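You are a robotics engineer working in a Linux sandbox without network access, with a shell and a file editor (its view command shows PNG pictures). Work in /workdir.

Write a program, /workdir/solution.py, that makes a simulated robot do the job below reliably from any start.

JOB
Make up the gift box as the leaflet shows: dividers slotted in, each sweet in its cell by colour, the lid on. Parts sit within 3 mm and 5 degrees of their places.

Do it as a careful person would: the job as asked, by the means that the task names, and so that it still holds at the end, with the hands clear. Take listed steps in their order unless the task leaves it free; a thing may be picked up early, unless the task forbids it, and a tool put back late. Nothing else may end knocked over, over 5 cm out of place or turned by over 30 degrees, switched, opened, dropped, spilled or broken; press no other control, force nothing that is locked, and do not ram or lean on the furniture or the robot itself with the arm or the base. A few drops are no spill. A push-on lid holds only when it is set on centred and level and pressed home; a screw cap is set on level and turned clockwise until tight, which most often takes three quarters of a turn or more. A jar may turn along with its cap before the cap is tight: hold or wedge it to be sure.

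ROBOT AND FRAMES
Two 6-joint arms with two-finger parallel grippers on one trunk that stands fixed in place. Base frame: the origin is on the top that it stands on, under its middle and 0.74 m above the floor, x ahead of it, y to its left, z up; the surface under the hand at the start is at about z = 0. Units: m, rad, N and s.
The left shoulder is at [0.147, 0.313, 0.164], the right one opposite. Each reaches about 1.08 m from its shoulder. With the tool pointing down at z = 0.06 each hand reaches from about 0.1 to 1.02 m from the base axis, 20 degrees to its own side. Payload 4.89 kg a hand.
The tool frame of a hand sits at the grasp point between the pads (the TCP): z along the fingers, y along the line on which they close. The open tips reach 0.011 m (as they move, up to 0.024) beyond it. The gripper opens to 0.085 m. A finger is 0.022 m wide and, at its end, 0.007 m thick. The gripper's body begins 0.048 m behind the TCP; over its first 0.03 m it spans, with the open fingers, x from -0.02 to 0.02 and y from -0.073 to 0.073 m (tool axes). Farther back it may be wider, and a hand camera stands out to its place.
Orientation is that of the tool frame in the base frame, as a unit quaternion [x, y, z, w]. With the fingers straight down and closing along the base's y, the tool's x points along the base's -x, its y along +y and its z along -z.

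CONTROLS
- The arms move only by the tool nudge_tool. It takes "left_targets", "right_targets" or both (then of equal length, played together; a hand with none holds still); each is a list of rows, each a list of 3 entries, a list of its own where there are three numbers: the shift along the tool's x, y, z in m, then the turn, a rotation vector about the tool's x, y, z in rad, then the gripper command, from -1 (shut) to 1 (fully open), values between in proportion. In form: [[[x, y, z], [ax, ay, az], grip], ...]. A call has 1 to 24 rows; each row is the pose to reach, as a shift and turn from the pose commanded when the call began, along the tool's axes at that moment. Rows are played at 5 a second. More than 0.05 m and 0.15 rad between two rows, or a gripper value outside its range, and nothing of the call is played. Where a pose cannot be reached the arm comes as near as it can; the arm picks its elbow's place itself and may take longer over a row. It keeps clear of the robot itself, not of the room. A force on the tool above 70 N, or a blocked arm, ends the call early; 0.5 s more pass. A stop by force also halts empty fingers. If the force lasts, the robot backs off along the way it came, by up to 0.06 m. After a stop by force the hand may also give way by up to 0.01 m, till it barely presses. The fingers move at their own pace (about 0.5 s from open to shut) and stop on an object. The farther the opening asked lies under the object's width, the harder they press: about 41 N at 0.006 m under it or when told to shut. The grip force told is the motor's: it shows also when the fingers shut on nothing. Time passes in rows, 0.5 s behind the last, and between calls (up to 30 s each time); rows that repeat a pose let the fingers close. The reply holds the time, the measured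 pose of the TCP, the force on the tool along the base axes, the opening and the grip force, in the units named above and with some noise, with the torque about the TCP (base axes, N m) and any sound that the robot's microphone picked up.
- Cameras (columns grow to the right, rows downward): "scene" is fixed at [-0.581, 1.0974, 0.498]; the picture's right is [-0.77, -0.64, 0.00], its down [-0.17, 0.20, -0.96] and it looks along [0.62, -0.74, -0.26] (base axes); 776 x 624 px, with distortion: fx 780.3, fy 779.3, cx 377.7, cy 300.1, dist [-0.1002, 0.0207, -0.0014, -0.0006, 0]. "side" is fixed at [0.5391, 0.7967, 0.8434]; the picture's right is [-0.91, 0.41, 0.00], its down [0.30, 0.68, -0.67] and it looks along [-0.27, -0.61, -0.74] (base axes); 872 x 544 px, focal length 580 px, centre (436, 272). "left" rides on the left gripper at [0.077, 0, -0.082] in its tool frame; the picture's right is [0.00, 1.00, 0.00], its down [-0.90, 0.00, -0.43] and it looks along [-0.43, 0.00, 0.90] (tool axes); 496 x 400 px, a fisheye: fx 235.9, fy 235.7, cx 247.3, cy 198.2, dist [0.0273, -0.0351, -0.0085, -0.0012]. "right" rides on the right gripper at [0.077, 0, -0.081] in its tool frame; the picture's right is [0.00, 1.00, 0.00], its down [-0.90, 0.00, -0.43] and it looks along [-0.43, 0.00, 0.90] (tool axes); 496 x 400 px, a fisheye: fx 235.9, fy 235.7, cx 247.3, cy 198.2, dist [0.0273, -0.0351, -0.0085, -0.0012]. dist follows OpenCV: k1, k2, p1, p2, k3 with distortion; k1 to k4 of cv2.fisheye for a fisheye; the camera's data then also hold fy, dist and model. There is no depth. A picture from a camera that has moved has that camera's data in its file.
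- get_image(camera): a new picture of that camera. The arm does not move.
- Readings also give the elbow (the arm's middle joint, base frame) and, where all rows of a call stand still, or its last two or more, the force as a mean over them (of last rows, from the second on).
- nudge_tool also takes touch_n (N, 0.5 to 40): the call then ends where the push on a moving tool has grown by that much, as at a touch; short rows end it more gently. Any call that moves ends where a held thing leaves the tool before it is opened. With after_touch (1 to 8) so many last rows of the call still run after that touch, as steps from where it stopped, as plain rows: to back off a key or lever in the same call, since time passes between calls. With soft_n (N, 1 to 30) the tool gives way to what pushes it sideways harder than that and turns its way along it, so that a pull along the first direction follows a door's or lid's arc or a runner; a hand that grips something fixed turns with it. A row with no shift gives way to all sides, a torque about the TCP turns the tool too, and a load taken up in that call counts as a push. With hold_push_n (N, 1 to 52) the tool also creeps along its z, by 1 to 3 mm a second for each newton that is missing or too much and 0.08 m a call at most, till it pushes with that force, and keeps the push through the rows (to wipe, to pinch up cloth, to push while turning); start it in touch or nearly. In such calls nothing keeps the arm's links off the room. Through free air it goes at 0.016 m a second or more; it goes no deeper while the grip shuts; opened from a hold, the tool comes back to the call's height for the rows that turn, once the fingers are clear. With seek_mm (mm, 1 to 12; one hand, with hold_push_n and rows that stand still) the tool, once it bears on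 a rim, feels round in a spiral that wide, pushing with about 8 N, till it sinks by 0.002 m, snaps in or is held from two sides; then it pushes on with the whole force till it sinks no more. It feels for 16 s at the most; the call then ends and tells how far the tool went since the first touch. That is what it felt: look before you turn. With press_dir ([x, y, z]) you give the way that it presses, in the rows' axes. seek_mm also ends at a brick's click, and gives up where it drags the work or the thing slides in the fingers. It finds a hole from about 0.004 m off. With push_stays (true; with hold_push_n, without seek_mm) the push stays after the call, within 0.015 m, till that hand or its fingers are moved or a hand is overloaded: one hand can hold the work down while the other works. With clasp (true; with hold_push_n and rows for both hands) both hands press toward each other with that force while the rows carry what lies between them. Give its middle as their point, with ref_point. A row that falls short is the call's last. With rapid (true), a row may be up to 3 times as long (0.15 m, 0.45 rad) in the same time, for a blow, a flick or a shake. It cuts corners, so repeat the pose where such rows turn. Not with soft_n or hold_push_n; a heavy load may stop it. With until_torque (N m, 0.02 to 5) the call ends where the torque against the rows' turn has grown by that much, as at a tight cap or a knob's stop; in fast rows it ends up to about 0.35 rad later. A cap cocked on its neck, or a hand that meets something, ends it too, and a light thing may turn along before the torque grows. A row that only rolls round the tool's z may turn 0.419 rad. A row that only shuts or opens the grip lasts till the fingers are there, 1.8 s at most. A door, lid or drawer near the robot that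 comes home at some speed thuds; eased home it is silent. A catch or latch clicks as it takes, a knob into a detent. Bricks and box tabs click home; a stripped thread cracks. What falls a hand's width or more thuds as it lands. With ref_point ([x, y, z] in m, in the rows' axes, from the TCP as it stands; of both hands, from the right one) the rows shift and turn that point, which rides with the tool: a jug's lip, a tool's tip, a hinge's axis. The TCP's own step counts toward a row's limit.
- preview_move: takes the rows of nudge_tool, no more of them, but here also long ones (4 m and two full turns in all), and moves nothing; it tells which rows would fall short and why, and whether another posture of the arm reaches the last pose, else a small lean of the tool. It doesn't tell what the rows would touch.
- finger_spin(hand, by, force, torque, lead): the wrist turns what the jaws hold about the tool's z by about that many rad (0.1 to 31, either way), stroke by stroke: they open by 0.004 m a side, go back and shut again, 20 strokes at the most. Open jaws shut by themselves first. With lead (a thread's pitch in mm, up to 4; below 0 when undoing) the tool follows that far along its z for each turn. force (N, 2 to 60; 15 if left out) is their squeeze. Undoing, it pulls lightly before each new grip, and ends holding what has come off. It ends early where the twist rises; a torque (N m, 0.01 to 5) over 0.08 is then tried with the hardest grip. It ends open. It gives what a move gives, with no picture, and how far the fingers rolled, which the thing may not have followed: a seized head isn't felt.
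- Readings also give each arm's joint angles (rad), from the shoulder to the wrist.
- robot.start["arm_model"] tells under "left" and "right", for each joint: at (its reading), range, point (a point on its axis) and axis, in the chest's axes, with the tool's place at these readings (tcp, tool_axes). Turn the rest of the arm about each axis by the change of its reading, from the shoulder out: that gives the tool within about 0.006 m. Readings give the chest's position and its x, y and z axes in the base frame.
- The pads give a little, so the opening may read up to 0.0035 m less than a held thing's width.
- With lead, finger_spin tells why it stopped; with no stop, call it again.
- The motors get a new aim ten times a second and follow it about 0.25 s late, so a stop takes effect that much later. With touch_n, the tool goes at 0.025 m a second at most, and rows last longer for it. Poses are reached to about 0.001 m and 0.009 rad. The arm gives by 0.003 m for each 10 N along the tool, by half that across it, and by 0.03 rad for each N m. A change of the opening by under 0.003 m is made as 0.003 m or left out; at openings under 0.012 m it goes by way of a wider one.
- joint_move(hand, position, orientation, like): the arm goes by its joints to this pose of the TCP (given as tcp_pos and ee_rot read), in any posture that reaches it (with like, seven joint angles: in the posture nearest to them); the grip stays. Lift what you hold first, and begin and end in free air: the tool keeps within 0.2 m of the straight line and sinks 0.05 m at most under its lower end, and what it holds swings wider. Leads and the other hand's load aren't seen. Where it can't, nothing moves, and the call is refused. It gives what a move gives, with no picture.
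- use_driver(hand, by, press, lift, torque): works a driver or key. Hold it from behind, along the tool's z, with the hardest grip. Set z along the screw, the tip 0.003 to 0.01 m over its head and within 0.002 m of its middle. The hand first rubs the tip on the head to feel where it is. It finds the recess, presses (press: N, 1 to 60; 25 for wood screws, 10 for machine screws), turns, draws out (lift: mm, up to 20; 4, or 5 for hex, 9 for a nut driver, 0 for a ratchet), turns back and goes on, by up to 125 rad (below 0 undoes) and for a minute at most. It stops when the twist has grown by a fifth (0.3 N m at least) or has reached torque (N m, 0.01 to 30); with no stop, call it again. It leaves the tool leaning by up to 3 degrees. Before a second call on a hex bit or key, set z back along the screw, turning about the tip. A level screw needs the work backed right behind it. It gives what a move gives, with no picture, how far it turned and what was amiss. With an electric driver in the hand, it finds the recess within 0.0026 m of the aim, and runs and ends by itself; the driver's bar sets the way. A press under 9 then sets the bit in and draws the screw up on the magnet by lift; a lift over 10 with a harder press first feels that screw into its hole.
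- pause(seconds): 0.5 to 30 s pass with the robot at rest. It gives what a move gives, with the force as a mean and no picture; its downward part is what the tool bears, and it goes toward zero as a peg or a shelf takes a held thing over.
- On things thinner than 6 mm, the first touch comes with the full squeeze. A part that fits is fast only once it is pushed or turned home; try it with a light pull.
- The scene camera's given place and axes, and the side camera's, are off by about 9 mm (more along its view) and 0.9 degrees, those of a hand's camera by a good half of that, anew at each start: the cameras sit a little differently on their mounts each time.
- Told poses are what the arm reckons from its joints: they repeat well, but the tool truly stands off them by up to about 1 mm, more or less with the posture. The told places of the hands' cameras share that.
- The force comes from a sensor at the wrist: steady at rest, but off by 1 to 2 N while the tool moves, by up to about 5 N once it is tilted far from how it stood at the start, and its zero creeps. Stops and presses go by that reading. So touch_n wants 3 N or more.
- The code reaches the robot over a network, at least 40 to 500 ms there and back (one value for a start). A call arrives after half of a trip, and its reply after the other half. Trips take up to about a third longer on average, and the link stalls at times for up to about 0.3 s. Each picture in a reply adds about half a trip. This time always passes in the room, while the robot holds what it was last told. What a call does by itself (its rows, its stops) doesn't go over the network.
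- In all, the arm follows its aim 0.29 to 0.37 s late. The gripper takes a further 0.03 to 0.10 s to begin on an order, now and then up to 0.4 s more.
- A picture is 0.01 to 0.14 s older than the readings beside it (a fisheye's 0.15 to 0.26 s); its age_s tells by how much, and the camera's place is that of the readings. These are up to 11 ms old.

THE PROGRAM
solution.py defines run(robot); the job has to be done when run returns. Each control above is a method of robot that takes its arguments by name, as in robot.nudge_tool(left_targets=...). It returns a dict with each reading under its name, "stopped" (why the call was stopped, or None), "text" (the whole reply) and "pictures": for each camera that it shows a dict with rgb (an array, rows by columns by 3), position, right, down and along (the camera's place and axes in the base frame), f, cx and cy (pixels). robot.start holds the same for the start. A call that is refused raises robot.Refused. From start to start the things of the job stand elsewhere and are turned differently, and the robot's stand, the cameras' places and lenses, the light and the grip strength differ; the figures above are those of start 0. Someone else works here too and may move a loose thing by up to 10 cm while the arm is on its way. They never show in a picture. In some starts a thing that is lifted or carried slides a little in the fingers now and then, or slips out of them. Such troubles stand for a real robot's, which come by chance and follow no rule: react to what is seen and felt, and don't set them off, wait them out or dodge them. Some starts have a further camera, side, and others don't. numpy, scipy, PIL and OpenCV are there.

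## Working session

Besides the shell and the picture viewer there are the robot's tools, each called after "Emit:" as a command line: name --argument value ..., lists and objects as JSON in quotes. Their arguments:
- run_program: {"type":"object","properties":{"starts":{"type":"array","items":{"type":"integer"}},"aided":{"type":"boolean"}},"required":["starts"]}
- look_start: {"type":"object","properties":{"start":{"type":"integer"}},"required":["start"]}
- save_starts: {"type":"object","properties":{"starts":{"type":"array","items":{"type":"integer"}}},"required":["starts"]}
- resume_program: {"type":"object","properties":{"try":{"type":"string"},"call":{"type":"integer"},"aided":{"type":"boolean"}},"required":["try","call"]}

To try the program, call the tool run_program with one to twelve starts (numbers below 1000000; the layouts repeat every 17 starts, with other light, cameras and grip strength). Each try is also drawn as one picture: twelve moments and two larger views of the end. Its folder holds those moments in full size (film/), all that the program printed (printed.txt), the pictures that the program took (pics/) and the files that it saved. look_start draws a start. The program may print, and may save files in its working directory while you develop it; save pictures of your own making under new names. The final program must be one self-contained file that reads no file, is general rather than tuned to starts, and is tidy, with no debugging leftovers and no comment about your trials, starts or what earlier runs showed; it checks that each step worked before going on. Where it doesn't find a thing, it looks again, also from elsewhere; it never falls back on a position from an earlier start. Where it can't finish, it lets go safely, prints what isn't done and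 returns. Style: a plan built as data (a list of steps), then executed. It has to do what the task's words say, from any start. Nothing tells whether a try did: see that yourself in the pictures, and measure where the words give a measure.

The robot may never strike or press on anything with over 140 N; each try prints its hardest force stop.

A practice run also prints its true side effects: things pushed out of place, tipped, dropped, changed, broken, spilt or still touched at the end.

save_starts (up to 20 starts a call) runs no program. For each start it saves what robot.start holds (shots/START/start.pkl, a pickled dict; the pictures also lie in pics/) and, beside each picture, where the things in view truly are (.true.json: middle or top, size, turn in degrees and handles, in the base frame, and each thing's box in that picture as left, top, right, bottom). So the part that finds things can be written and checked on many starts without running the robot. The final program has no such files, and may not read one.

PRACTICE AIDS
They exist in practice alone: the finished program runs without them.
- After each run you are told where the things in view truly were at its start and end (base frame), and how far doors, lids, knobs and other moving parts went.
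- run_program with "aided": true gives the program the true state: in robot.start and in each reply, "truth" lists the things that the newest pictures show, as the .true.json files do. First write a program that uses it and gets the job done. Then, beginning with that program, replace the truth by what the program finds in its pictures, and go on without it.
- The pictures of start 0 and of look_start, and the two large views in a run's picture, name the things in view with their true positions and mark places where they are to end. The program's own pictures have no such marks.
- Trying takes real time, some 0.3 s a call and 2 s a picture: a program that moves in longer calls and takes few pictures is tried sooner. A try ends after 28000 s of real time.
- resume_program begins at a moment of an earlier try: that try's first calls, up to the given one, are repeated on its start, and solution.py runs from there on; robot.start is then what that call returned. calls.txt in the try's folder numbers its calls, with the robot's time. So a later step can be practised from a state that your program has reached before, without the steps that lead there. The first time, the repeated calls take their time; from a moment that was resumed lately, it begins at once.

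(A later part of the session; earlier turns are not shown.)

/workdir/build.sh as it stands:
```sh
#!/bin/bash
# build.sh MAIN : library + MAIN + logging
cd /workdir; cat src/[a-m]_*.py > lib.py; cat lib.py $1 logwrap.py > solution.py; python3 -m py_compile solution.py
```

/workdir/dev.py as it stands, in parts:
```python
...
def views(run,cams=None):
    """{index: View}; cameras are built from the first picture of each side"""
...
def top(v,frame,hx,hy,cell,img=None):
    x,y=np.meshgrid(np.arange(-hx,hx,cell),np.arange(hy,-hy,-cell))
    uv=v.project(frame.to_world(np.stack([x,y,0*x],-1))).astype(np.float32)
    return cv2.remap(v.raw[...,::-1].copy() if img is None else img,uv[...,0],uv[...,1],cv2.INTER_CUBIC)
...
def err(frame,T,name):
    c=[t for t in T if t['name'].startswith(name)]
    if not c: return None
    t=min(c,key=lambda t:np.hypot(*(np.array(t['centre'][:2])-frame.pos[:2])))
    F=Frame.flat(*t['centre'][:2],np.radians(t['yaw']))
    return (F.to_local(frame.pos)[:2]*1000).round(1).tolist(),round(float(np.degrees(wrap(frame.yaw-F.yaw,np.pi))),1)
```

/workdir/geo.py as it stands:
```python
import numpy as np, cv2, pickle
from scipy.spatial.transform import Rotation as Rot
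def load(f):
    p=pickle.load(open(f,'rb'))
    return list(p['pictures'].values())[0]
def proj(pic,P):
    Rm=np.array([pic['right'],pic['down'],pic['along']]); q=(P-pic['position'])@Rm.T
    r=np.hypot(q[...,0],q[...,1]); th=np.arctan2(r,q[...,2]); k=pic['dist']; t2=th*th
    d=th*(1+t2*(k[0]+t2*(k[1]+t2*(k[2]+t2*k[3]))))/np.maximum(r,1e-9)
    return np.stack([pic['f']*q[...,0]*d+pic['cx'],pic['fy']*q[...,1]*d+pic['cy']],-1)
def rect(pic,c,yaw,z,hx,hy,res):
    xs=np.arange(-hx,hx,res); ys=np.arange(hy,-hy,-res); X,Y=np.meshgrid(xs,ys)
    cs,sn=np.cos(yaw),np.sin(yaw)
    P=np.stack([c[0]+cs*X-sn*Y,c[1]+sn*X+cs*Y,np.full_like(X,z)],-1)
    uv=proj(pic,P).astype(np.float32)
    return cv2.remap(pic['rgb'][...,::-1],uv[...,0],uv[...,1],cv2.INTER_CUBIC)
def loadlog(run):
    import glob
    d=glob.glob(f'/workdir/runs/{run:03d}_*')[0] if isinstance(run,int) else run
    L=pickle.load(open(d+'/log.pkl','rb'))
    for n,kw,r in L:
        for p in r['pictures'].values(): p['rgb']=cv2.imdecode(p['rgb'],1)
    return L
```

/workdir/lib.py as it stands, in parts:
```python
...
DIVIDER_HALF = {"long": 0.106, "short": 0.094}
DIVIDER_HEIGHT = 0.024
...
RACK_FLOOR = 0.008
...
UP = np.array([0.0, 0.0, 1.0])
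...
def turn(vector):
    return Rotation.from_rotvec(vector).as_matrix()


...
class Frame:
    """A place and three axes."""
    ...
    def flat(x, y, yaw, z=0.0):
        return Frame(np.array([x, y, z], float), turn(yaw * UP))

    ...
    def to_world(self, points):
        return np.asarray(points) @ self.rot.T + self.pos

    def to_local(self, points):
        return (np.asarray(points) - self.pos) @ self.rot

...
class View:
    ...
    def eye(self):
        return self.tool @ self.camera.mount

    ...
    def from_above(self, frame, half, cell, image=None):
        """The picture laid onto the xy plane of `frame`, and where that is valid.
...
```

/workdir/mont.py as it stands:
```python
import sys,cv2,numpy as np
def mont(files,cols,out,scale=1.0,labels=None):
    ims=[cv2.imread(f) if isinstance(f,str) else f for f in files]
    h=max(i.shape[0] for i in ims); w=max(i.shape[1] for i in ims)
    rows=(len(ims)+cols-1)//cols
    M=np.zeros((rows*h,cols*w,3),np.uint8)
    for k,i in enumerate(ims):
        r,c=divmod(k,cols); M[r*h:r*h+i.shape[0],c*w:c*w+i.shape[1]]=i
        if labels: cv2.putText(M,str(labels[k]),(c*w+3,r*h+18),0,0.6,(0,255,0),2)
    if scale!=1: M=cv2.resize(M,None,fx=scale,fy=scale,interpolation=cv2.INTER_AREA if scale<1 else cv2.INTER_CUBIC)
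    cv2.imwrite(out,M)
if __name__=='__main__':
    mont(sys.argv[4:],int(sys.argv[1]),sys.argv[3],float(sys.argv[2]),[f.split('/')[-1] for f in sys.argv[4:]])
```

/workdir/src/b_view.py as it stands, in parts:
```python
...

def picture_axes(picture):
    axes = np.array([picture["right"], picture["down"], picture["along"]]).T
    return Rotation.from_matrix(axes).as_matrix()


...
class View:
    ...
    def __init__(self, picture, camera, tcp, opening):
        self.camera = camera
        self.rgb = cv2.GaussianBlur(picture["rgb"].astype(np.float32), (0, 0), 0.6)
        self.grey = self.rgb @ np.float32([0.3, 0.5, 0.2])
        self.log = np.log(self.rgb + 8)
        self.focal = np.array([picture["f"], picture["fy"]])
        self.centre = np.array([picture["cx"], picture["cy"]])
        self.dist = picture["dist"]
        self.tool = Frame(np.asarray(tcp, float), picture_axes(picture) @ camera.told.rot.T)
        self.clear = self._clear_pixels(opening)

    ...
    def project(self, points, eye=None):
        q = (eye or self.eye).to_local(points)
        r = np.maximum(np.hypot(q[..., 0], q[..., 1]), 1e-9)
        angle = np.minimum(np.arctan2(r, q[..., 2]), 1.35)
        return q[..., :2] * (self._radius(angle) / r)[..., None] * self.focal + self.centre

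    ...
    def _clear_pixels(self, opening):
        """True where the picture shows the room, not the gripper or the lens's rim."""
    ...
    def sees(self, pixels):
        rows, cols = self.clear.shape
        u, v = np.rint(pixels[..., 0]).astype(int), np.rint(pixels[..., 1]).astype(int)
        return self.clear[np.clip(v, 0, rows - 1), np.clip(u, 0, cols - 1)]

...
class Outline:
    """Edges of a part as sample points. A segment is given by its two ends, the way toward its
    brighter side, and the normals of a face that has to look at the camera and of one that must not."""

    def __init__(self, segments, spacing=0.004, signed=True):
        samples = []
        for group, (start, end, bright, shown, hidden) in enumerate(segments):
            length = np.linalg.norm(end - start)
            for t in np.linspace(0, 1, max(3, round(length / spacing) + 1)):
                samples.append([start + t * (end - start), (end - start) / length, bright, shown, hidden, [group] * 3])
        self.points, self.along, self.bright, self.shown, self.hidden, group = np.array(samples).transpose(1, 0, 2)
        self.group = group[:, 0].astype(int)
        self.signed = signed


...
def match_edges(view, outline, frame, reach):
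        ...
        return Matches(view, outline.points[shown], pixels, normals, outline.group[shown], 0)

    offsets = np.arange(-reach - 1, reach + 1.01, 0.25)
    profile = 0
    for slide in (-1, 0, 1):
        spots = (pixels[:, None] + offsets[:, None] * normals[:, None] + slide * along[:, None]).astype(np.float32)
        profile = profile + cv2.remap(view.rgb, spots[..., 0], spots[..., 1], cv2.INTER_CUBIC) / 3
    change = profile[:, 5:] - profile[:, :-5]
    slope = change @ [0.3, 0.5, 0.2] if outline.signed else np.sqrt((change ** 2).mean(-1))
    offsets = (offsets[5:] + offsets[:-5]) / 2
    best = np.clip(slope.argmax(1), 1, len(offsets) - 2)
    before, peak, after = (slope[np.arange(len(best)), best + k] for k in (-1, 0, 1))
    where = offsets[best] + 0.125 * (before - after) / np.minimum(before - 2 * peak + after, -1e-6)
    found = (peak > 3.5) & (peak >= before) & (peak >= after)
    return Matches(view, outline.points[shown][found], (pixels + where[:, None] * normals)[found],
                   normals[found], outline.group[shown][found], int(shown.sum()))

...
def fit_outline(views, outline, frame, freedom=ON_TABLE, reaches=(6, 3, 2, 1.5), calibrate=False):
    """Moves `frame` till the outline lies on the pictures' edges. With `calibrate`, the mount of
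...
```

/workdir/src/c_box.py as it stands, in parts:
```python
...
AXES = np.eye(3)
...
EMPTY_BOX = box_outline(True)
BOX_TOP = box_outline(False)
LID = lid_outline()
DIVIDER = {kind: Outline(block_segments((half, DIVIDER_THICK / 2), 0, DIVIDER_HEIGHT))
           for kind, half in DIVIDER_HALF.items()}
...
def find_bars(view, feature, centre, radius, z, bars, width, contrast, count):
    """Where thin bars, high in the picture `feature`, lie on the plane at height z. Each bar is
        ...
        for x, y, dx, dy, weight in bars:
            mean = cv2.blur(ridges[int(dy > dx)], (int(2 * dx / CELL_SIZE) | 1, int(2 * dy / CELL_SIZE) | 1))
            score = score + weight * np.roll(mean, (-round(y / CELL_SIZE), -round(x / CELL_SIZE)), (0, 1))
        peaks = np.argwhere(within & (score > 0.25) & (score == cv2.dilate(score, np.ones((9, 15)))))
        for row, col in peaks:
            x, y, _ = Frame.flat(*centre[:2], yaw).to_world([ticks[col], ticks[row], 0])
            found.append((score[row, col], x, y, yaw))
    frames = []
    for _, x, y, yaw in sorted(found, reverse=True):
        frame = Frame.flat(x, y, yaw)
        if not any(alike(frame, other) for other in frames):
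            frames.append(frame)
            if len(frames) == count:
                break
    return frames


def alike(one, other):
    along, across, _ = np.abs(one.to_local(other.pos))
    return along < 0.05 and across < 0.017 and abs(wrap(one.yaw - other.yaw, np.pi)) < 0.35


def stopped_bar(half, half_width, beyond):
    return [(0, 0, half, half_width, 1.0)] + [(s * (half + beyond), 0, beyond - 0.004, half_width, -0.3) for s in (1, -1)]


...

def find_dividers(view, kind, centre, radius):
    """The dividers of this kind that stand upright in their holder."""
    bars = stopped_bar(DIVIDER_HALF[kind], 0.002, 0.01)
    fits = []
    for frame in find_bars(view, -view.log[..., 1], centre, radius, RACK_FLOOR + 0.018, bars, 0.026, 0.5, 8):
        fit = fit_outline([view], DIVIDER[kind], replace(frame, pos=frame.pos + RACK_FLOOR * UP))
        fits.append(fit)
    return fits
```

View /workdir/v/a.png

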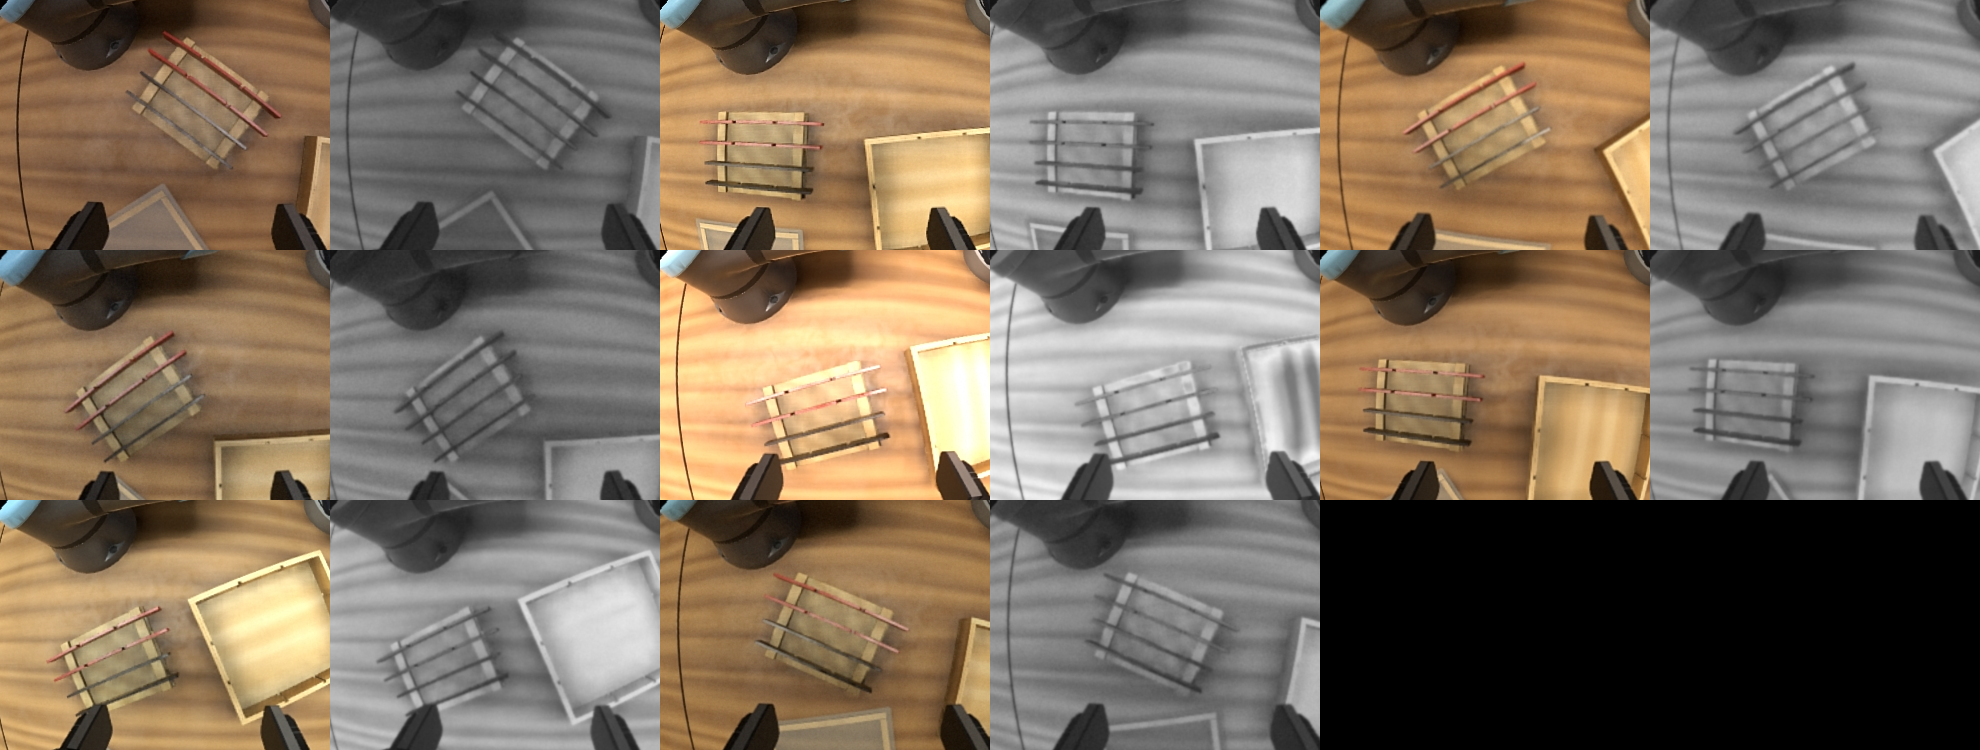

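View /workdir/v/b.png

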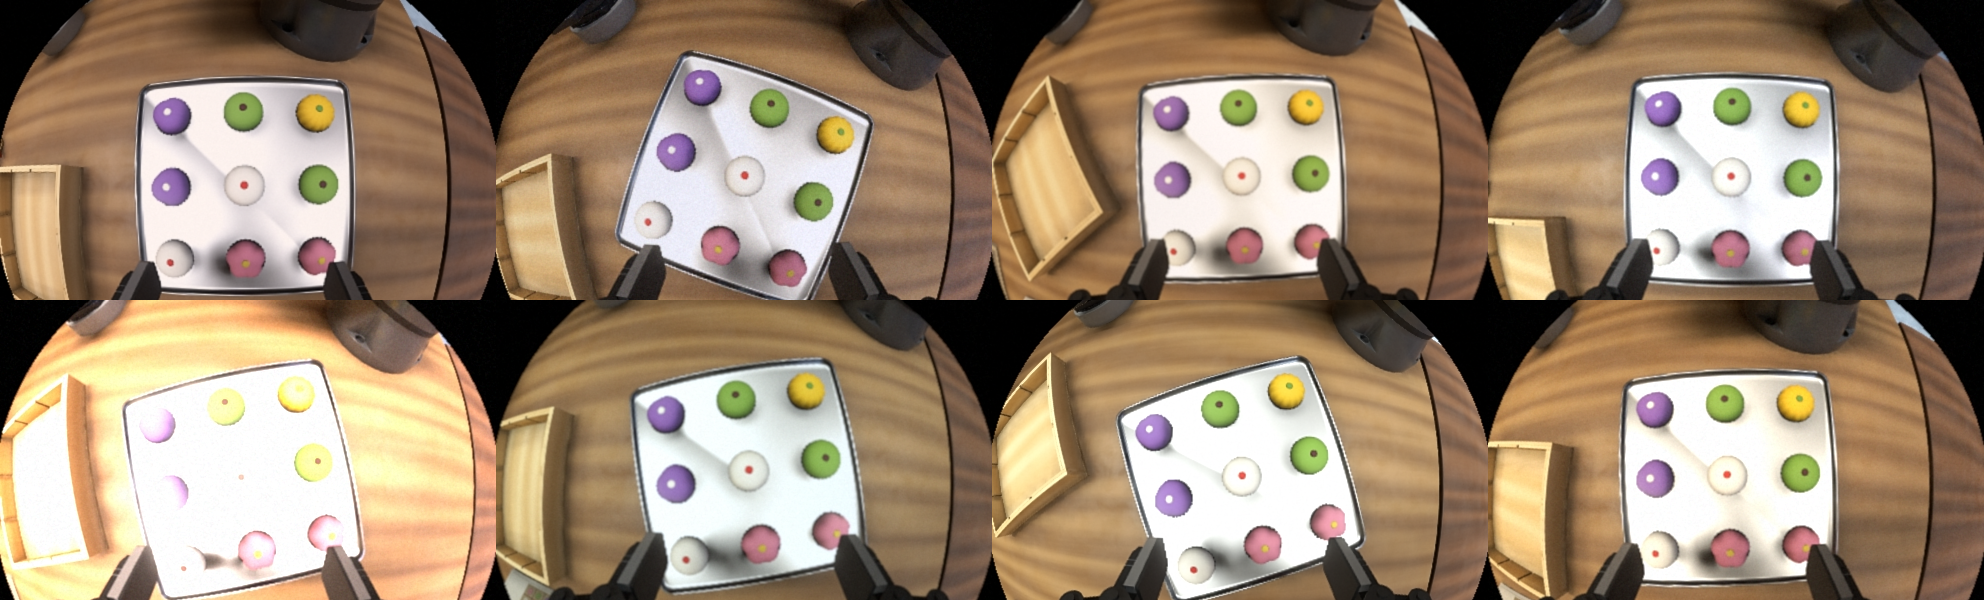

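```bash
cd /workdir && python3 - <<'E'
s=open('src/b_view.py').read()
s=s.replace('''    brighter side, and the normals of a face that has to look at the camera and of one that must not."""

    def __init__(self, segments, spacing=0.004, signed=True):''','''    brighter side, and the normals of a face that has to look at the camera and of one that must not.
    Brightness is the mix `tint` of red, green and blue."""

    def __init__(self, segments, tint=GREY, spacing=0.004):''')
s=s.replace("self.signed = signed","self.tint = tint")
s=s.replace("slope = change @ [0.3, 0.5, 0.2] if outline.signed else np.sqrt((change ** 2).mean(-1))","slope = change @ outline.tint")
s=s.replace("self.grey = self.rgb @ np.float32([0.3, 0.5, 0.2])","self.grey = self.rgb @ GREY")
s=s.replace("def picture_axes","""GREY = np.float32([0.3, 0.5, 0.2])
WOODY = np.float32([0.0, 1.0, -0.7])


def picture_axes""")
open('src/b_view.py','w').write(s)
s=open('src/c_box.py').read()
s=s.replace("DIVIDER_THICK / 2), 0, DIVIDER_HEIGHT))","DIVIDER_THICK / 2), 0, DIVIDER_HEIGHT), WOODY)")
a=s.index('def find_dividers')
s=s[:a]+'''def redness(view, frame):
    """How much redder than its surroundings the top of a divider at `frame` is."""
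    along = np.linspace(-0.08, 0.08, 40)[:, None] * AXES[0]
    means = []
    for offset in (DIVIDER_HEIGHT * UP, 0.015 * AXES[1], -0.015 * AXES[1]):
        pixels = view.project(frame.to_world(along + offset))
        u, v = np.rint(pixels[view.sees(pixels)]).astype(int).T
        means.append(np.median(view.log[v, u] @ [1, -1, 0]) if len(u) else 0.0)
    return means[0] - max(means[1:])


def find_dividers(view, kind, centre, radius):
    """The dividers of this kind that stand upright in their holder."""
    bars = stopped_bar(DIVIDER_HALF[kind], 0.002, 0.01)
    feature = -np.log(np.maximum(view.rgb @ WOODY, 0) + 10)
    fits = []
    for frame in find_bars(view, feature, centre, radius, RACK_FLOOR + 0.018, bars, 0.026, 0.35, 8):
        fit = fit_outline([view], DIVIDER[kind], replace(frame, pos=frame.pos + RACK_FLOOR * UP))
        fits.append(fit)
    return fits
'''
open('src/c_box.py','w').write(s)
E
./build.sh exp.py
cat >> dev.py <<'E'
_cal={}
def survey(s):
    V,cams,L=views(f'runs/012_start{s}'); k=sorted(V); W=[V[i] for i in k]
    b=[t for t in W[3].truth if 'wooden' in t['name']][0]; box=Frame.flat(*b['centre'][:2],np.radians(b['yaw']))
    moved=s in (2,4,8,9,14)
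    f=fit_outline(W[2:7] if moved else W[1:5],EMPTY_BOX,box,reaches=(12,8,4,2.5,2,1.5),calibrate=True)
    g=fit_outline(W[8:12],EMPTY_BOX,box,reaches=(12,8,4,2.5,2,1.5),calibrate=True)
    for c in cams.values(): c.calibrated=True
    for v in W: v.clear=v._clear_pixels(v.opening)
    return W
STARTS=[1, 2, 3, 4, 7, 8, 9, 10, 11, 12, 14, 15]
E
cat > t.py <<'E'
from dev import *
for s in STARTS:
    W=survey(s)
    for v in W[5:6]:
      for kind in ('long','short'):
        F=find_dividers(v,kind,(0.22,-0.28),0.25)
        o=[]
        for f in F:
            e=err(f.frame,v.truth,kind); 
            if f.support>0.55 or abs(e[0][1])<5: o.append(('*' if abs(e[0][1])<5 else '')+'%.2f/%d r%.2f '%(f.support,f.count,redness(v,f.frame))+(str(e) if abs(e[0][1])<5 else ''))
        print(s,kind,' | '.join(o))
E
python3 t.py
```

```text
1 long *0.79/88 r0.35 ([0.5, -0.5], 0.8) | *0.85/95 r0.23 ([0.1, -0.3], 0.7) | 0.82/92 r-0.08  | 0.71/80 r-0.06  | *0.51/57 r0.18 ([-81.9, -1.8], 1.0) | *0.67/75 r0.42 ([47.1, 0.1], 0.7) | *0.62/70 r0.27 ([73.7, 0.6], 0.8)
1 short 0.83/83 r0.32  | 0.86/86 r0.26  | *0.93/93 r-0.08 ([0.2, -0.5], 0.7) | *0.79/79 r-0.07 ([-0.0, 0.6], 0.5) | 0.66/66 r0.41  | 0.63/63 r0.25  | *0.69/69 r-0.03 ([55.8, 1.1], 0.9)
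2 long *0.80/90 r0.42 ([0.1, -0.8], 0.0) | 0.84/94 r-0.01  | *0.64/72 r0.27 ([-29.4, -0.7], -0.2) | 0.83/93 r-0.00  | *0.61/68 r0.28 ([48.7, -0.7], 0.1) | *0.50/56 r0.01 ([350.1, 0.9], 76.9)
2 short 0.72/72 r0.29  | *0.97/97 r0.00 ([0.8, -1.0], -0.1) | *0.97/97 r0.00 ([0.5, -0.8], 0.0) | 0.81/81 r0.42  | 0.70/70 r0.29 
3 long 0.84/94 r-0.03  | 0.80/90 r-0.05  | 0.55/62 r-0.09 
3 short *0.96/96 r-0.03 ([0.9, 1.2], 0.6) | *0.97/97 r-0.05 ([0.7, 1.3], 0.5) | *0.54/54 r-0.10 ([-82.0, 0.7], 0.3) | *0.58/58 r-0.00 ([74.8, 2.1], 0.8) | 0.88/88 r0.14 
4 long 0.80/90 r-0.06  | 0.81/91 r-0.06  | 0.94/98 r0.14  | 0.94/105 r0.09  | *0.82/92 r0.22 ([1.9, 0.1], -0.1) | 0.62/70 r-0.06  | 0.59/66 r-0.05  | *0.74/83 r0.16 ([29.6, -0.1], -0.2)
4 short *0.98/98 r-0.07 ([1.5, -0.4], -0.2) | *0.94/94 r-0.06 ([1.1, 0.1], -0.2) | 0.93/86 r0.14  | 0.91/91 r0.23  | 0.94/94 r0.09  | *0.39/39 r-0.01 ([-109.9, 0.1], -0.3) | *0.57/57 r-0.05 ([-65.4, -0.2], -0.3) | 0.82/82 r0.14 
7 long *0.79/89 r0.24 ([0.6, 0.3], 0.2) | *0.73/82 r0.20 ([1.0, 0.3], 0.5) | 0.70/78 r0.03  | 0.67/75 r-0.04  | *0.62/70 r0.23 ([-72.9, 0.1], 0.2) | 0.64/68 r-0.14  | 0.66/74 r-0.06  | *0.52/58 r0.12 ([61.7, 0.4], 0.1)
7 short 0.77/77 r0.26  | 0.68/68 r0.19  | *0.76/76 r-0.05 ([17.8, 0.3], 0.1) | 0.71/71 r0.03  | 0.68/68 r0.16  | 0.69/66 r-0.14  | 0.62/62 r0.20  | *0.63/63 r-0.06 ([-20.2, -0.1], 0.1)
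8 long 0.90/84 r0.00  | 0.85/88 r-0.01  | *0.81/91 r0.32 ([27.7, -0.2], -0.2) | 0.89/100 r0.06  | 0.66/74 r0.00  | 0.83/71 r0.12 
8 short *0.91/85 r0.00 ([0.8, -0.2], 0.0) | *0.95/92 r-0.01 ([0.9, -0.1], -0.0) | 0.93/93 r0.32  | *0.31/30 r0.01 ([-70.1, 4.2], -6.5) | 0.94/94 r0.06  | *0.65/60 r-0.01 ([57.8, -0.2], -0.1) | 0.96/70 r0.13 
9 long *0.71/79 r0.13 ([-0.4, -0.9], 0.1) | *0.85/95 r0.19 ([-0.5, 1.3], -0.2) | 0.73/81 r-0.06  | *0.58/65 r0.13 ([-52.6, -1.1], 0.2) | 0.72/81 r-0.07  | 0.69/77 r0.09  | *0.41/46 r0.12 ([63.0, 0.0], 0.3)
9 short *0.87/86 r-0.05 ([-1.0, -0.8], -0.4) | 0.66/66 r0.14  | 0.81/81 r0.19  | *0.84/84 r-0.07 ([-0.6, -1.0], -0.1) | 0.65/57 r-0.15 
10 long *0.87/97 r0.24 ([0.2, 0.5], 0.6) | 0.84/94 r-0.06  | *0.79/88 r0.17 ([-0.5, -0.0], 0.5) | *0.65/73 r0.24 ([67.0, 1.2], 0.5) | 0.58/65 r-0.06  | *0.59/66 r0.19 ([-65.1, -0.2], 0.7) | 0.64/72 r-0.07 
10 short *0.93/93 r-0.06 ([0.8, 1.0], 0.4) | 0.88/88 r0.25  | 0.77/77 r0.16  | 0.64/64 r0.20  | *0.60/60 r-0.06 ([58.6, 1.4], 0.2) | *0.56/56 r-0.05 ([-74.5, 0.5], 0.4) | 0.59/59 r0.20  | *0.75/75 r-0.07 ([0.6, 0.3], 0.7)
11 long 0.73/82 r0.02  | 0.87/93 r-0.00  | *0.74/83 r0.18 ([-0.9, 0.2], 0.7) | 0.96/70 r0.02  | 0.55/62 r0.01 
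11 short *0.97/86 r0.03 ([-0.4, 0.4], 0.6) | *0.97/92 r-0.01 ([-0.9, 0.5], 0.6) | 0.76/76 r0.18  | *0.67/67 r0.02 ([-59.8, -0.1], 0.5) | *0.66/62 r0.00 ([64.1, 1.2], 0.5) | *0.56/56 r-0.00 ([-268.2, 1.2], 88.5)
12 long 0.86/96 r-0.03  | 0.80/90 r-0.05  | 0.64/72 r-0.03  | 0.60/67 r-0.02  | 0.75/79 r-0.16 
12 short *0.98/98 r-0.03 ([0.8, 1.7], 0.2) | *0.92/92 r-0.05 ([0.9, 1.0], 0.2) | *0.54/54 r-0.04 ([78.2, 1.8], 0.0) | *0.46/46 r-0.04 ([-92.2, 0.8], 0.1) | 0.82/82 r-0.16  | *0.59/59 r-0.02 ([-68.1, 1.4], 0.1)
14 long *0.66/74 r0.13 ([-0.1, 1.0], -0.4) | 0.86/96 r-0.04  | 0.95/94 r0.15  | 0.87/97 r0.01  | 0.75/58 r-0.03  | 0.58/58 r-0.04  | *0.79/89 r0.18 ([2.1, 0.5], -0.3) | *0.50/56 r0.13 ([60.4, 0.0], -0.5)
14 short *0.94/94 r-0.05 ([1.1, 0.4], -0.3) | *0.67/62 r-0.04 ([-57.5, 0.3], 0.1) | 0.85/85 r0.16  | 0.80/73 r0.14  | 0.82/82 r0.17  | 0.76/65 r0.13  | 0.84/84 r0.00 
15 long 0.73/82 r-0.07  | *0.88/98 r0.19 ([0.5, 0.9], -0.2) | 0.64/72 r-0.05  | 0.57/64 r-0.00  | *0.57/64 r0.15 ([0.1, 0.8], -0.5)
15 short *0.84/84 r-0.06 ([0.1, 1.3], 0.1) | 0.88/88 r0.25  | *0.73/73 r-0.06 ([0.6, 1.0], -0.3) | *0.64/64 r-0.01 ([-52.4, 1.3], 0.1) | *0.60/60 r-0.04 ([-49.0, 1.4], -0.2) | *0.54/54 r-0.08 ([52.1, 1.5], 0.2) | 0.69/69 r0.16 
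```

```bash
cd /workdir && python3 - <<'E'
s=open('src/c_box.py').read()
s=s.replace('''    for _, x, y, yaw in sorted(found, reverse=True):
        frame = Frame.flat(x, y, yaw)
        if not any(alike(frame, other) for other in frames):
            frames.append(frame)
''','''    for _, x, y, yaw in sorted(found, reverse=True):
        frame = Frame.flat(x, y, yaw)
        if not any(alike(frame, other, margin) for other in frames):
            frames.append(frame); frame.__dict__['score']=_
''')
s=s.replace('''def alike(one, other):
    along, across, _ = np.abs(one.to_local(other.pos))
    return along < 0.05 and''','''def alike(one, other, length):
    along, across, _ = np.abs(one.to_local(other.pos))
    return along < length and''')
a=s.index('def find_dividers')
s=s[:a]+'''def find_dividers(view, kind, centre, radius):
    """The dividers of this kind that stand upright in their holder."""
    bars = stopped_bar(DIVIDER_HALF[kind], 0.002, 0.01)
    red = view.log @ np.float32([1, -1, 0])
    feature = {"long": 1.5, "short": -1.0}[kind] * red - np.log(np.maximum(view.rgb @ WOODY, 0) + 10)
    fits = []
    for frame in find_bars(view, feature, centre, radius, RACK_FLOOR + 0.018, bars, 0.026, 0.6, 6):
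        fit = fit_outline([view], DIVIDER[kind], replace(frame, pos=frame.pos + RACK_FLOOR * UP))
        fit.score=frame.score
        fits.append(fit)
    return fits
'''
open('src/c_box.py','w').write(s)
E
./build.sh exp.py
cat > t.py <<'E'
from dev import *
for s in STARTS:
    W=survey(s)
    for j in (5,6,7):
      v=W[j]; line=''
      for kind in ('long','short'):
        F=find_dividers(v,kind,(0.22,-0.28),0.25)
        o=[]
        for f in F:
            e=err(f.frame,W[5].truth,kind); r=redness(v,f.frame)
            ok=abs(e[0][1])<5 and abs(e[1])<3
            if f.support>0.6 and (r>0.1)==(kind=='long') and f.score>0.35: o.append(('*' if ok else '')+'%.2f/%.2f '%(f.score,f.support)+(str(e[0][0]) if ok else ''))
        line+=kind+' '+' | '.join(o)+'   '
      print(s,j,line)
E
python3 t.py
```

```text
1 5 long *0.88/0.79 0.5 | *0.76/0.85 0.1   short *0.45/0.93 0.2 | *0.43/0.79 -0.0   
1 6 long *0.89/0.78 1.4   short *0.80/0.91 0.4 | *0.78/0.90 -0.1 | 0.39/0.68    
1 7 long    short 0.37/0.68    
2 5 long *0.89/0.80 0.1 | *0.85/0.70 3.0   short *0.62/0.97 0.9 | *0.53/0.97 0.5   
2 6 long 0.59/0.75    short *0.71/0.87 -0.0 | *0.70/0.89 -0.9 | 0.44/0.76  | 0.41/0.76    
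2 7 long    short    
3 5 long *0.51/0.81 2.4 | *0.40/0.64 34.9   short *0.67/0.96 0.9 | *0.51/0.96 0.7   
3 6 long *0.92/0.91 1.1 | *0.76/0.89 0.6 | 0.61/0.78  | 0.36/0.66    short *0.48/0.93 0.4 | *0.37/0.87 0.9   
3 7 long    short *0.79/0.86 0.8 | *0.69/0.90 1.7   
4 5 long 0.62/0.94  | *0.61/0.82 1.9 | *0.49/0.80 2.0   short *0.70/0.98 1.5 | *0.53/0.94 1.1   
4 6 long *0.94/0.87 -0.0 | *0.82/0.91 -0.7 | 0.49/0.88    short *0.58/0.96 -0.8 | *0.44/0.92 -0.6   
4 7 long    short 0.40/0.90    
7 5 long *0.80/0.79 0.6 | *0.67/0.73 1.0   short 0.41/0.69  | *0.40/0.78 -0.1   
7 6 long *0.92/0.80 1.2 | *0.91/0.90 1.0   short *0.59/0.96 1.3 | *0.45/0.92 1.7   
7 7 long    short    
8 5 long *0.79/0.87 -0.2 | *0.45/0.72 25.7 | 0.39/0.83    short *0.71/0.91 0.8 | *0.65/0.95 0.9   
8 6 long *0.75/0.82 -0.8 | 0.59/0.85  | *0.49/0.63 -1.5   short *0.47/0.93 -0.7   
8 7 long *0.85/0.71 0.5   short *0.60/0.90 0.9 | *0.50/0.76 1.2 | 0.44/0.95    
9 5 long *0.85/0.71 -0.4 | *0.72/0.85 -0.5   short *0.54/0.87 -1.0 | 0.42/0.66  | *0.41/0.84 -0.6   
9 6 long *0.94/0.82 -0.1 | *0.85/0.82 0.5   short *0.56/0.93 0.5 | *0.50/0.93 -0.6   
9 7 long 0.61/0.63    short *0.55/0.77 19.9   
10 5 long *0.80/0.87 0.2 | *0.54/0.78 -0.4   short *0.49/0.93 0.8   
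10 6 long *0.93/0.80 0.5 | *0.92/0.81 0.8   short *0.72/0.91 0.6 | *0.55/0.97 1.1   
10 7 long    short    
11 5 long *0.57/0.69 10.5   short *0.64/0.98 -0.4 | *0.53/0.97 -1.0   
11 6 long *0.90/0.95 2.0 | *0.67/0.90 1.0 | 0.54/0.72    short    
11 7 long 0.67/0.81    short *0.58/0.90 2.5 | *0.40/0.90 1.9   
12 5 long *0.44/0.78 2.8   short *0.67/0.98 0.8 | *0.50/0.92 0.9 | 0.43/0.83    
12 6 long *0.89/0.89 1.0 | *0.79/0.92 0.6 | 0.54/0.80  | 0.36/0.68    short *0.48/0.93 0.4   
12 7 long    short *0.67/0.88 3.5 | *0.61/0.85 2.4   
14 5 long *0.67/0.67 -0.0 | 0.57/0.95  | *0.56/0.79 2.1   short *0.52/0.94 1.1 | *0.42/0.67 -57.5   
14 6 long *0.92/0.79 0.9 | *0.80/0.75 1.0 | 0.56/0.90  | 0.56/0.75    short *0.46/0.79 0.3 | *0.43/0.79 0.3   
14 7 long    short *0.69/0.78 11.3 | *0.68/0.97 1.9   
15 5 long *0.66/0.88 0.6   short *0.56/0.84 0.1 | *0.38/0.73 0.6   
15 6 long *0.96/0.89 2.0 | *0.93/0.82 1.1   short *0.64/0.92 0.9 | *0.46/0.77 0.4   
15 7 long    short    
```

```bash
cd /workdir && cat > t.py <<'E'
from dev import *
np.set_printoptions(precision=2,suppress=True,linewidth=200)
D={}; rows=[]
for s in STARTS:
    W=survey(s); row=[]
    for j in (-4,-2,-1):
        v=W[j]
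        for t in v.truth:
            if 'mochi' not in t['name']: continue
            F=Frame.flat(*t['centre'][:2],0,0.035)
            flat,seen=v.from_above(F,0.022,0.0005,v.log)
            r=np.hypot(*np.meshgrid(*[np.arange(-44,45)*0.0005]*2))
            if not seen[r<0.012].all(): continue
            e=v.eye.pos-F.pos; ang=np.degrees(np.arctan2(np.hypot(*e[:2]),e[2]))
            dot=np.median(flat[r<0.002],0); ring=np.median(flat[(r>0.0055)&(r<0.009)],0)
            D.setdefault(t['name'].split()[0],[]).append([s,j,ang,*(dot-ring),ring[0]-ring[1],ring[2]-ring[1],ring[1]])
            if j==-1 and s in (2,9,11): row.append(top(v,F,0.025,0.025,0.0003))
    rows+=row
for c,a in D.items():
    a=np.array(a); n=a[a[:,0]!=11]
    print(c,len(a)); print(np.percentile(n[:,2:],[0,5,50,95,100],axis=0)); print('s11',a[a[:,0]==11][:,1:])
mont(rows,12,'v/a.png')
E
python3 t.py
```

```text
pink 60
[[ 4.38 -0.03  0.19 -0.62  0.24  0.02  4.6 ]
 [ 9.4  -0.01  0.21 -0.56  0.32  0.02  4.66]
 [21.12  0.02  0.28 -0.42  0.44  0.09  4.99]
 [53.    0.05  0.33 -0.28  0.51  0.14  5.25]
 [55.86  0.07  0.37 -0.25  0.52  0.15  5.33]]
s11 [[-4.   13.7  -0.    0.   -0.   -0.    0.    5.57]
 [-4.    6.06  0.    0.   -0.1   0.   -0.    5.57]
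 [-2.   16.77 -0.    0.07 -0.45  0.08  0.06  5.49]
 [-1.   35.63  0.    0.27 -0.54  0.39  0.09  5.18]
 [-1.   49.3   0.    0.28 -0.38  0.36  0.09  5.2 ]]
green 60
[[ 2.13 -0.5  -0.93 -0.58 -0.26 -0.77  4.88]
 [ 8.66 -0.46 -0.88 -0.53 -0.24 -0.77  4.96]
 [20.9  -0.41 -0.78 -0.42 -0.2  -0.68  5.26]
 [49.62 -0.37 -0.62 -0.3  -0.15 -0.57  5.45]
 [53.85 -0.33 -0.53 -0.28 -0.14 -0.51  5.5 ]]
s11 [[-4.    9.59 -0.21 -0.42 -0.32 -0.   -0.38  5.57]
 [-4.   25.84 -0.17 -0.31 -0.3   0.   -0.37  5.57]
 [-2.   18.74 -0.17 -0.45 -0.34 -0.   -0.36  5.57]
 [-2.   21.24 -0.13 -0.41 -0.29  0.   -0.32  5.57]
 [-1.   45.32 -0.37 -0.74 -0.37 -0.13 -0.7   5.47]]
purple 60
[[ 0.64  0.19  0.47  0.12  0.17  0.33  4.53]
 [ 3.05  0.22  0.5   0.15  0.21  0.35  4.66]
 [19.86  0.38  0.62  0.23  0.3   0.43  4.86]
 [34.69  0.49  0.78  0.25  0.35  0.51  5.05]
 [36.73  0.49  0.8   0.26  0.37  0.53  5.09]]
s11 [[-4.   32.95  0.01  0.08  0.01  0.07  0.07  5.49]
 [-4.   27.16  0.    0.04  0.    0.04  0.04  5.53]
 [-2.   27.54  0.    0.01  0.    0.01  0.01  5.56]
 [-2.   19.32  0.    0.    0.    0.    0.    5.57]
 [-1.    8.52  0.    0.27 -0.    0.28  0.28  5.29]]
white 66
[[ 1.16 -0.36 -1.43 -1.51 -0.02 -0.14  4.75]
 [ 2.91 -0.31 -1.37 -1.44 -0.01 -0.1   4.85]
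 [22.55 -0.18 -0.98 -1.03  0.02 -0.04  5.51]
 [33.69 -0.09 -0.64 -0.71  0.08 -0.    5.57]
 [38.16 -0.05 -0.56 -0.58  0.11 -0.    5.57]]
s11 [[-4.   15.55 -0.03 -0.1  -0.14 -0.   -0.    5.57]
 [-4.   26.51 -0.04 -0.1  -0.13 -0.   -0.    5.57]
 [-2.    2.64 -0.02 -0.17 -0.24 -0.   -0.    5.57]
 [-2.   24.87 -0.06 -0.33 -0.42 -0.   -0.    5.57]
 [-1.   23.38 -0.02 -0.84 -0.93 -0.   -0.    5.57]
 [-1.   30.67 -0.25 -1.18 -1.22  0.14 -0.1   5.31]]
yellow 24
[[14.61 -0.6  -0.25 -0.33  0.   -1.22  5.26]
 [16.35 -0.59 -0.25 -0.32  0.02 -1.19  5.28]
 [26.03 -0.48 -0.24 -0.11  0.14 -0.98  5.39]
 [29.01 -0.34 -0.2   0.03  0.21 -0.74  5.55]
 [29.34 -0.26 -0.19  0.06  0.21 -0.72  5.57]]
s11 [[-4.   23.36 -0.01 -0.01 -0.21 -0.   -0.29  5.57]
 [-2.   27.34 -0.   -0.01 -0.26  0.   -0.23  5.57]]
```

View /workdir/v/a.png

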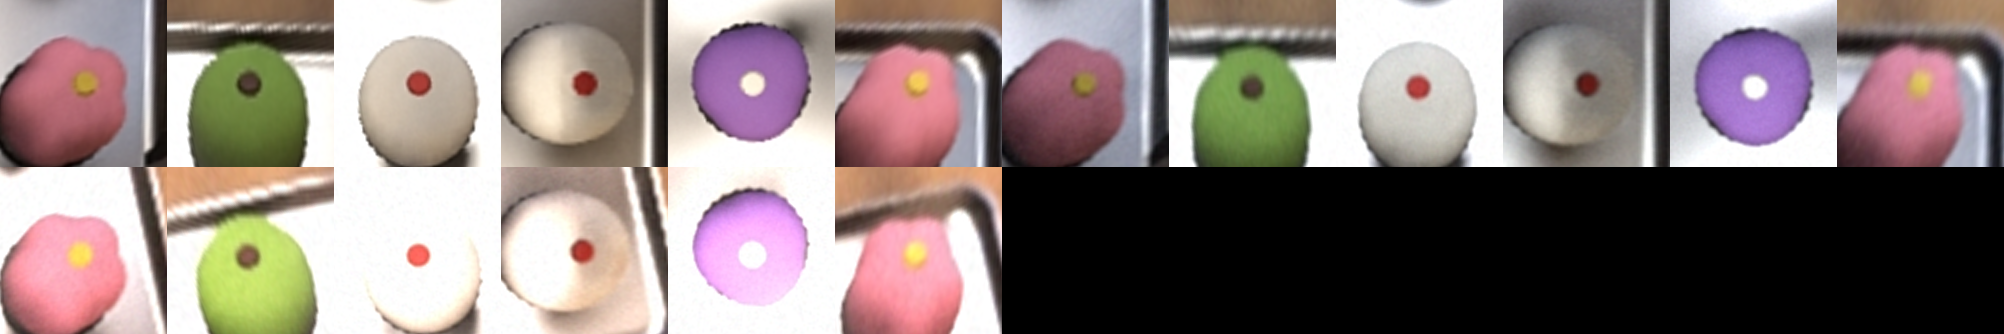

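```bash
cd /workdir && cat > t.py <<'E'
from dev import *
V,cams,_=views(8)
f=fit_outline([V[i] for i in (4,6,8,10)],EMPTY_BOX,Frame.flat(.345,.048,.14),reaches=(12,8,4,2.5,2,1.5),calibrate=True); cams['right'].calibrated=True
ims=[]
for i in (130,163,166):
    v=V[i]; b=fit_outline([v],BOX_TOP,Frame.flat(.345,.048,.148)).frame
    for sy in (1,-1):
        F=b@Frame(np.array([-0.035,sy*0.031-0.002,0.018]),turn([np.pi/2,0,0]))
        ims.append(top(v,F,0.016,0.016,0.0001))
v=V[30]; d=Frame.flat(0.1725,-0.1776,1.4845)
for k,(i,off) in enumerate(((30,0.034),(30,-0.034),(123,0.034),(28,0.034))):
    v=V[i]; d=Frame.flat(*v.tool.pos[:2],1.483)
    F=d@Frame(np.array([-0.033,off-np.sign(off)*0.002,0.02]),turn([np.pi/2,0,0])); ims.append(top(v,F,0.016,0.016,0.0001))
b=f.frame
for i in (8,6):
    v=V[i]; 
    c=min([b@Frame.flat(x,y,0,0.046) for x,y in ((0.105,0.031),(-0.105,0.031),(0.035,0.093),(0.035,-0.093))],key=lambda F:np.linalg.norm(F.pos-v.eye.pos))
    ims.append(top(v,c,0.016,0.016,0.0001))
ims=[(255*(i/255.)**0.6).astype(np.uint8) for i in ims]
for im in ims:
    for k in range(0,320,10): cv2.line(im,(k,0),(k,10 if k%50 else 20),(0,255,255),1)
mont(ims,6,'v/a.png')
E
python3 t.py
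```

```text
(no output)
```

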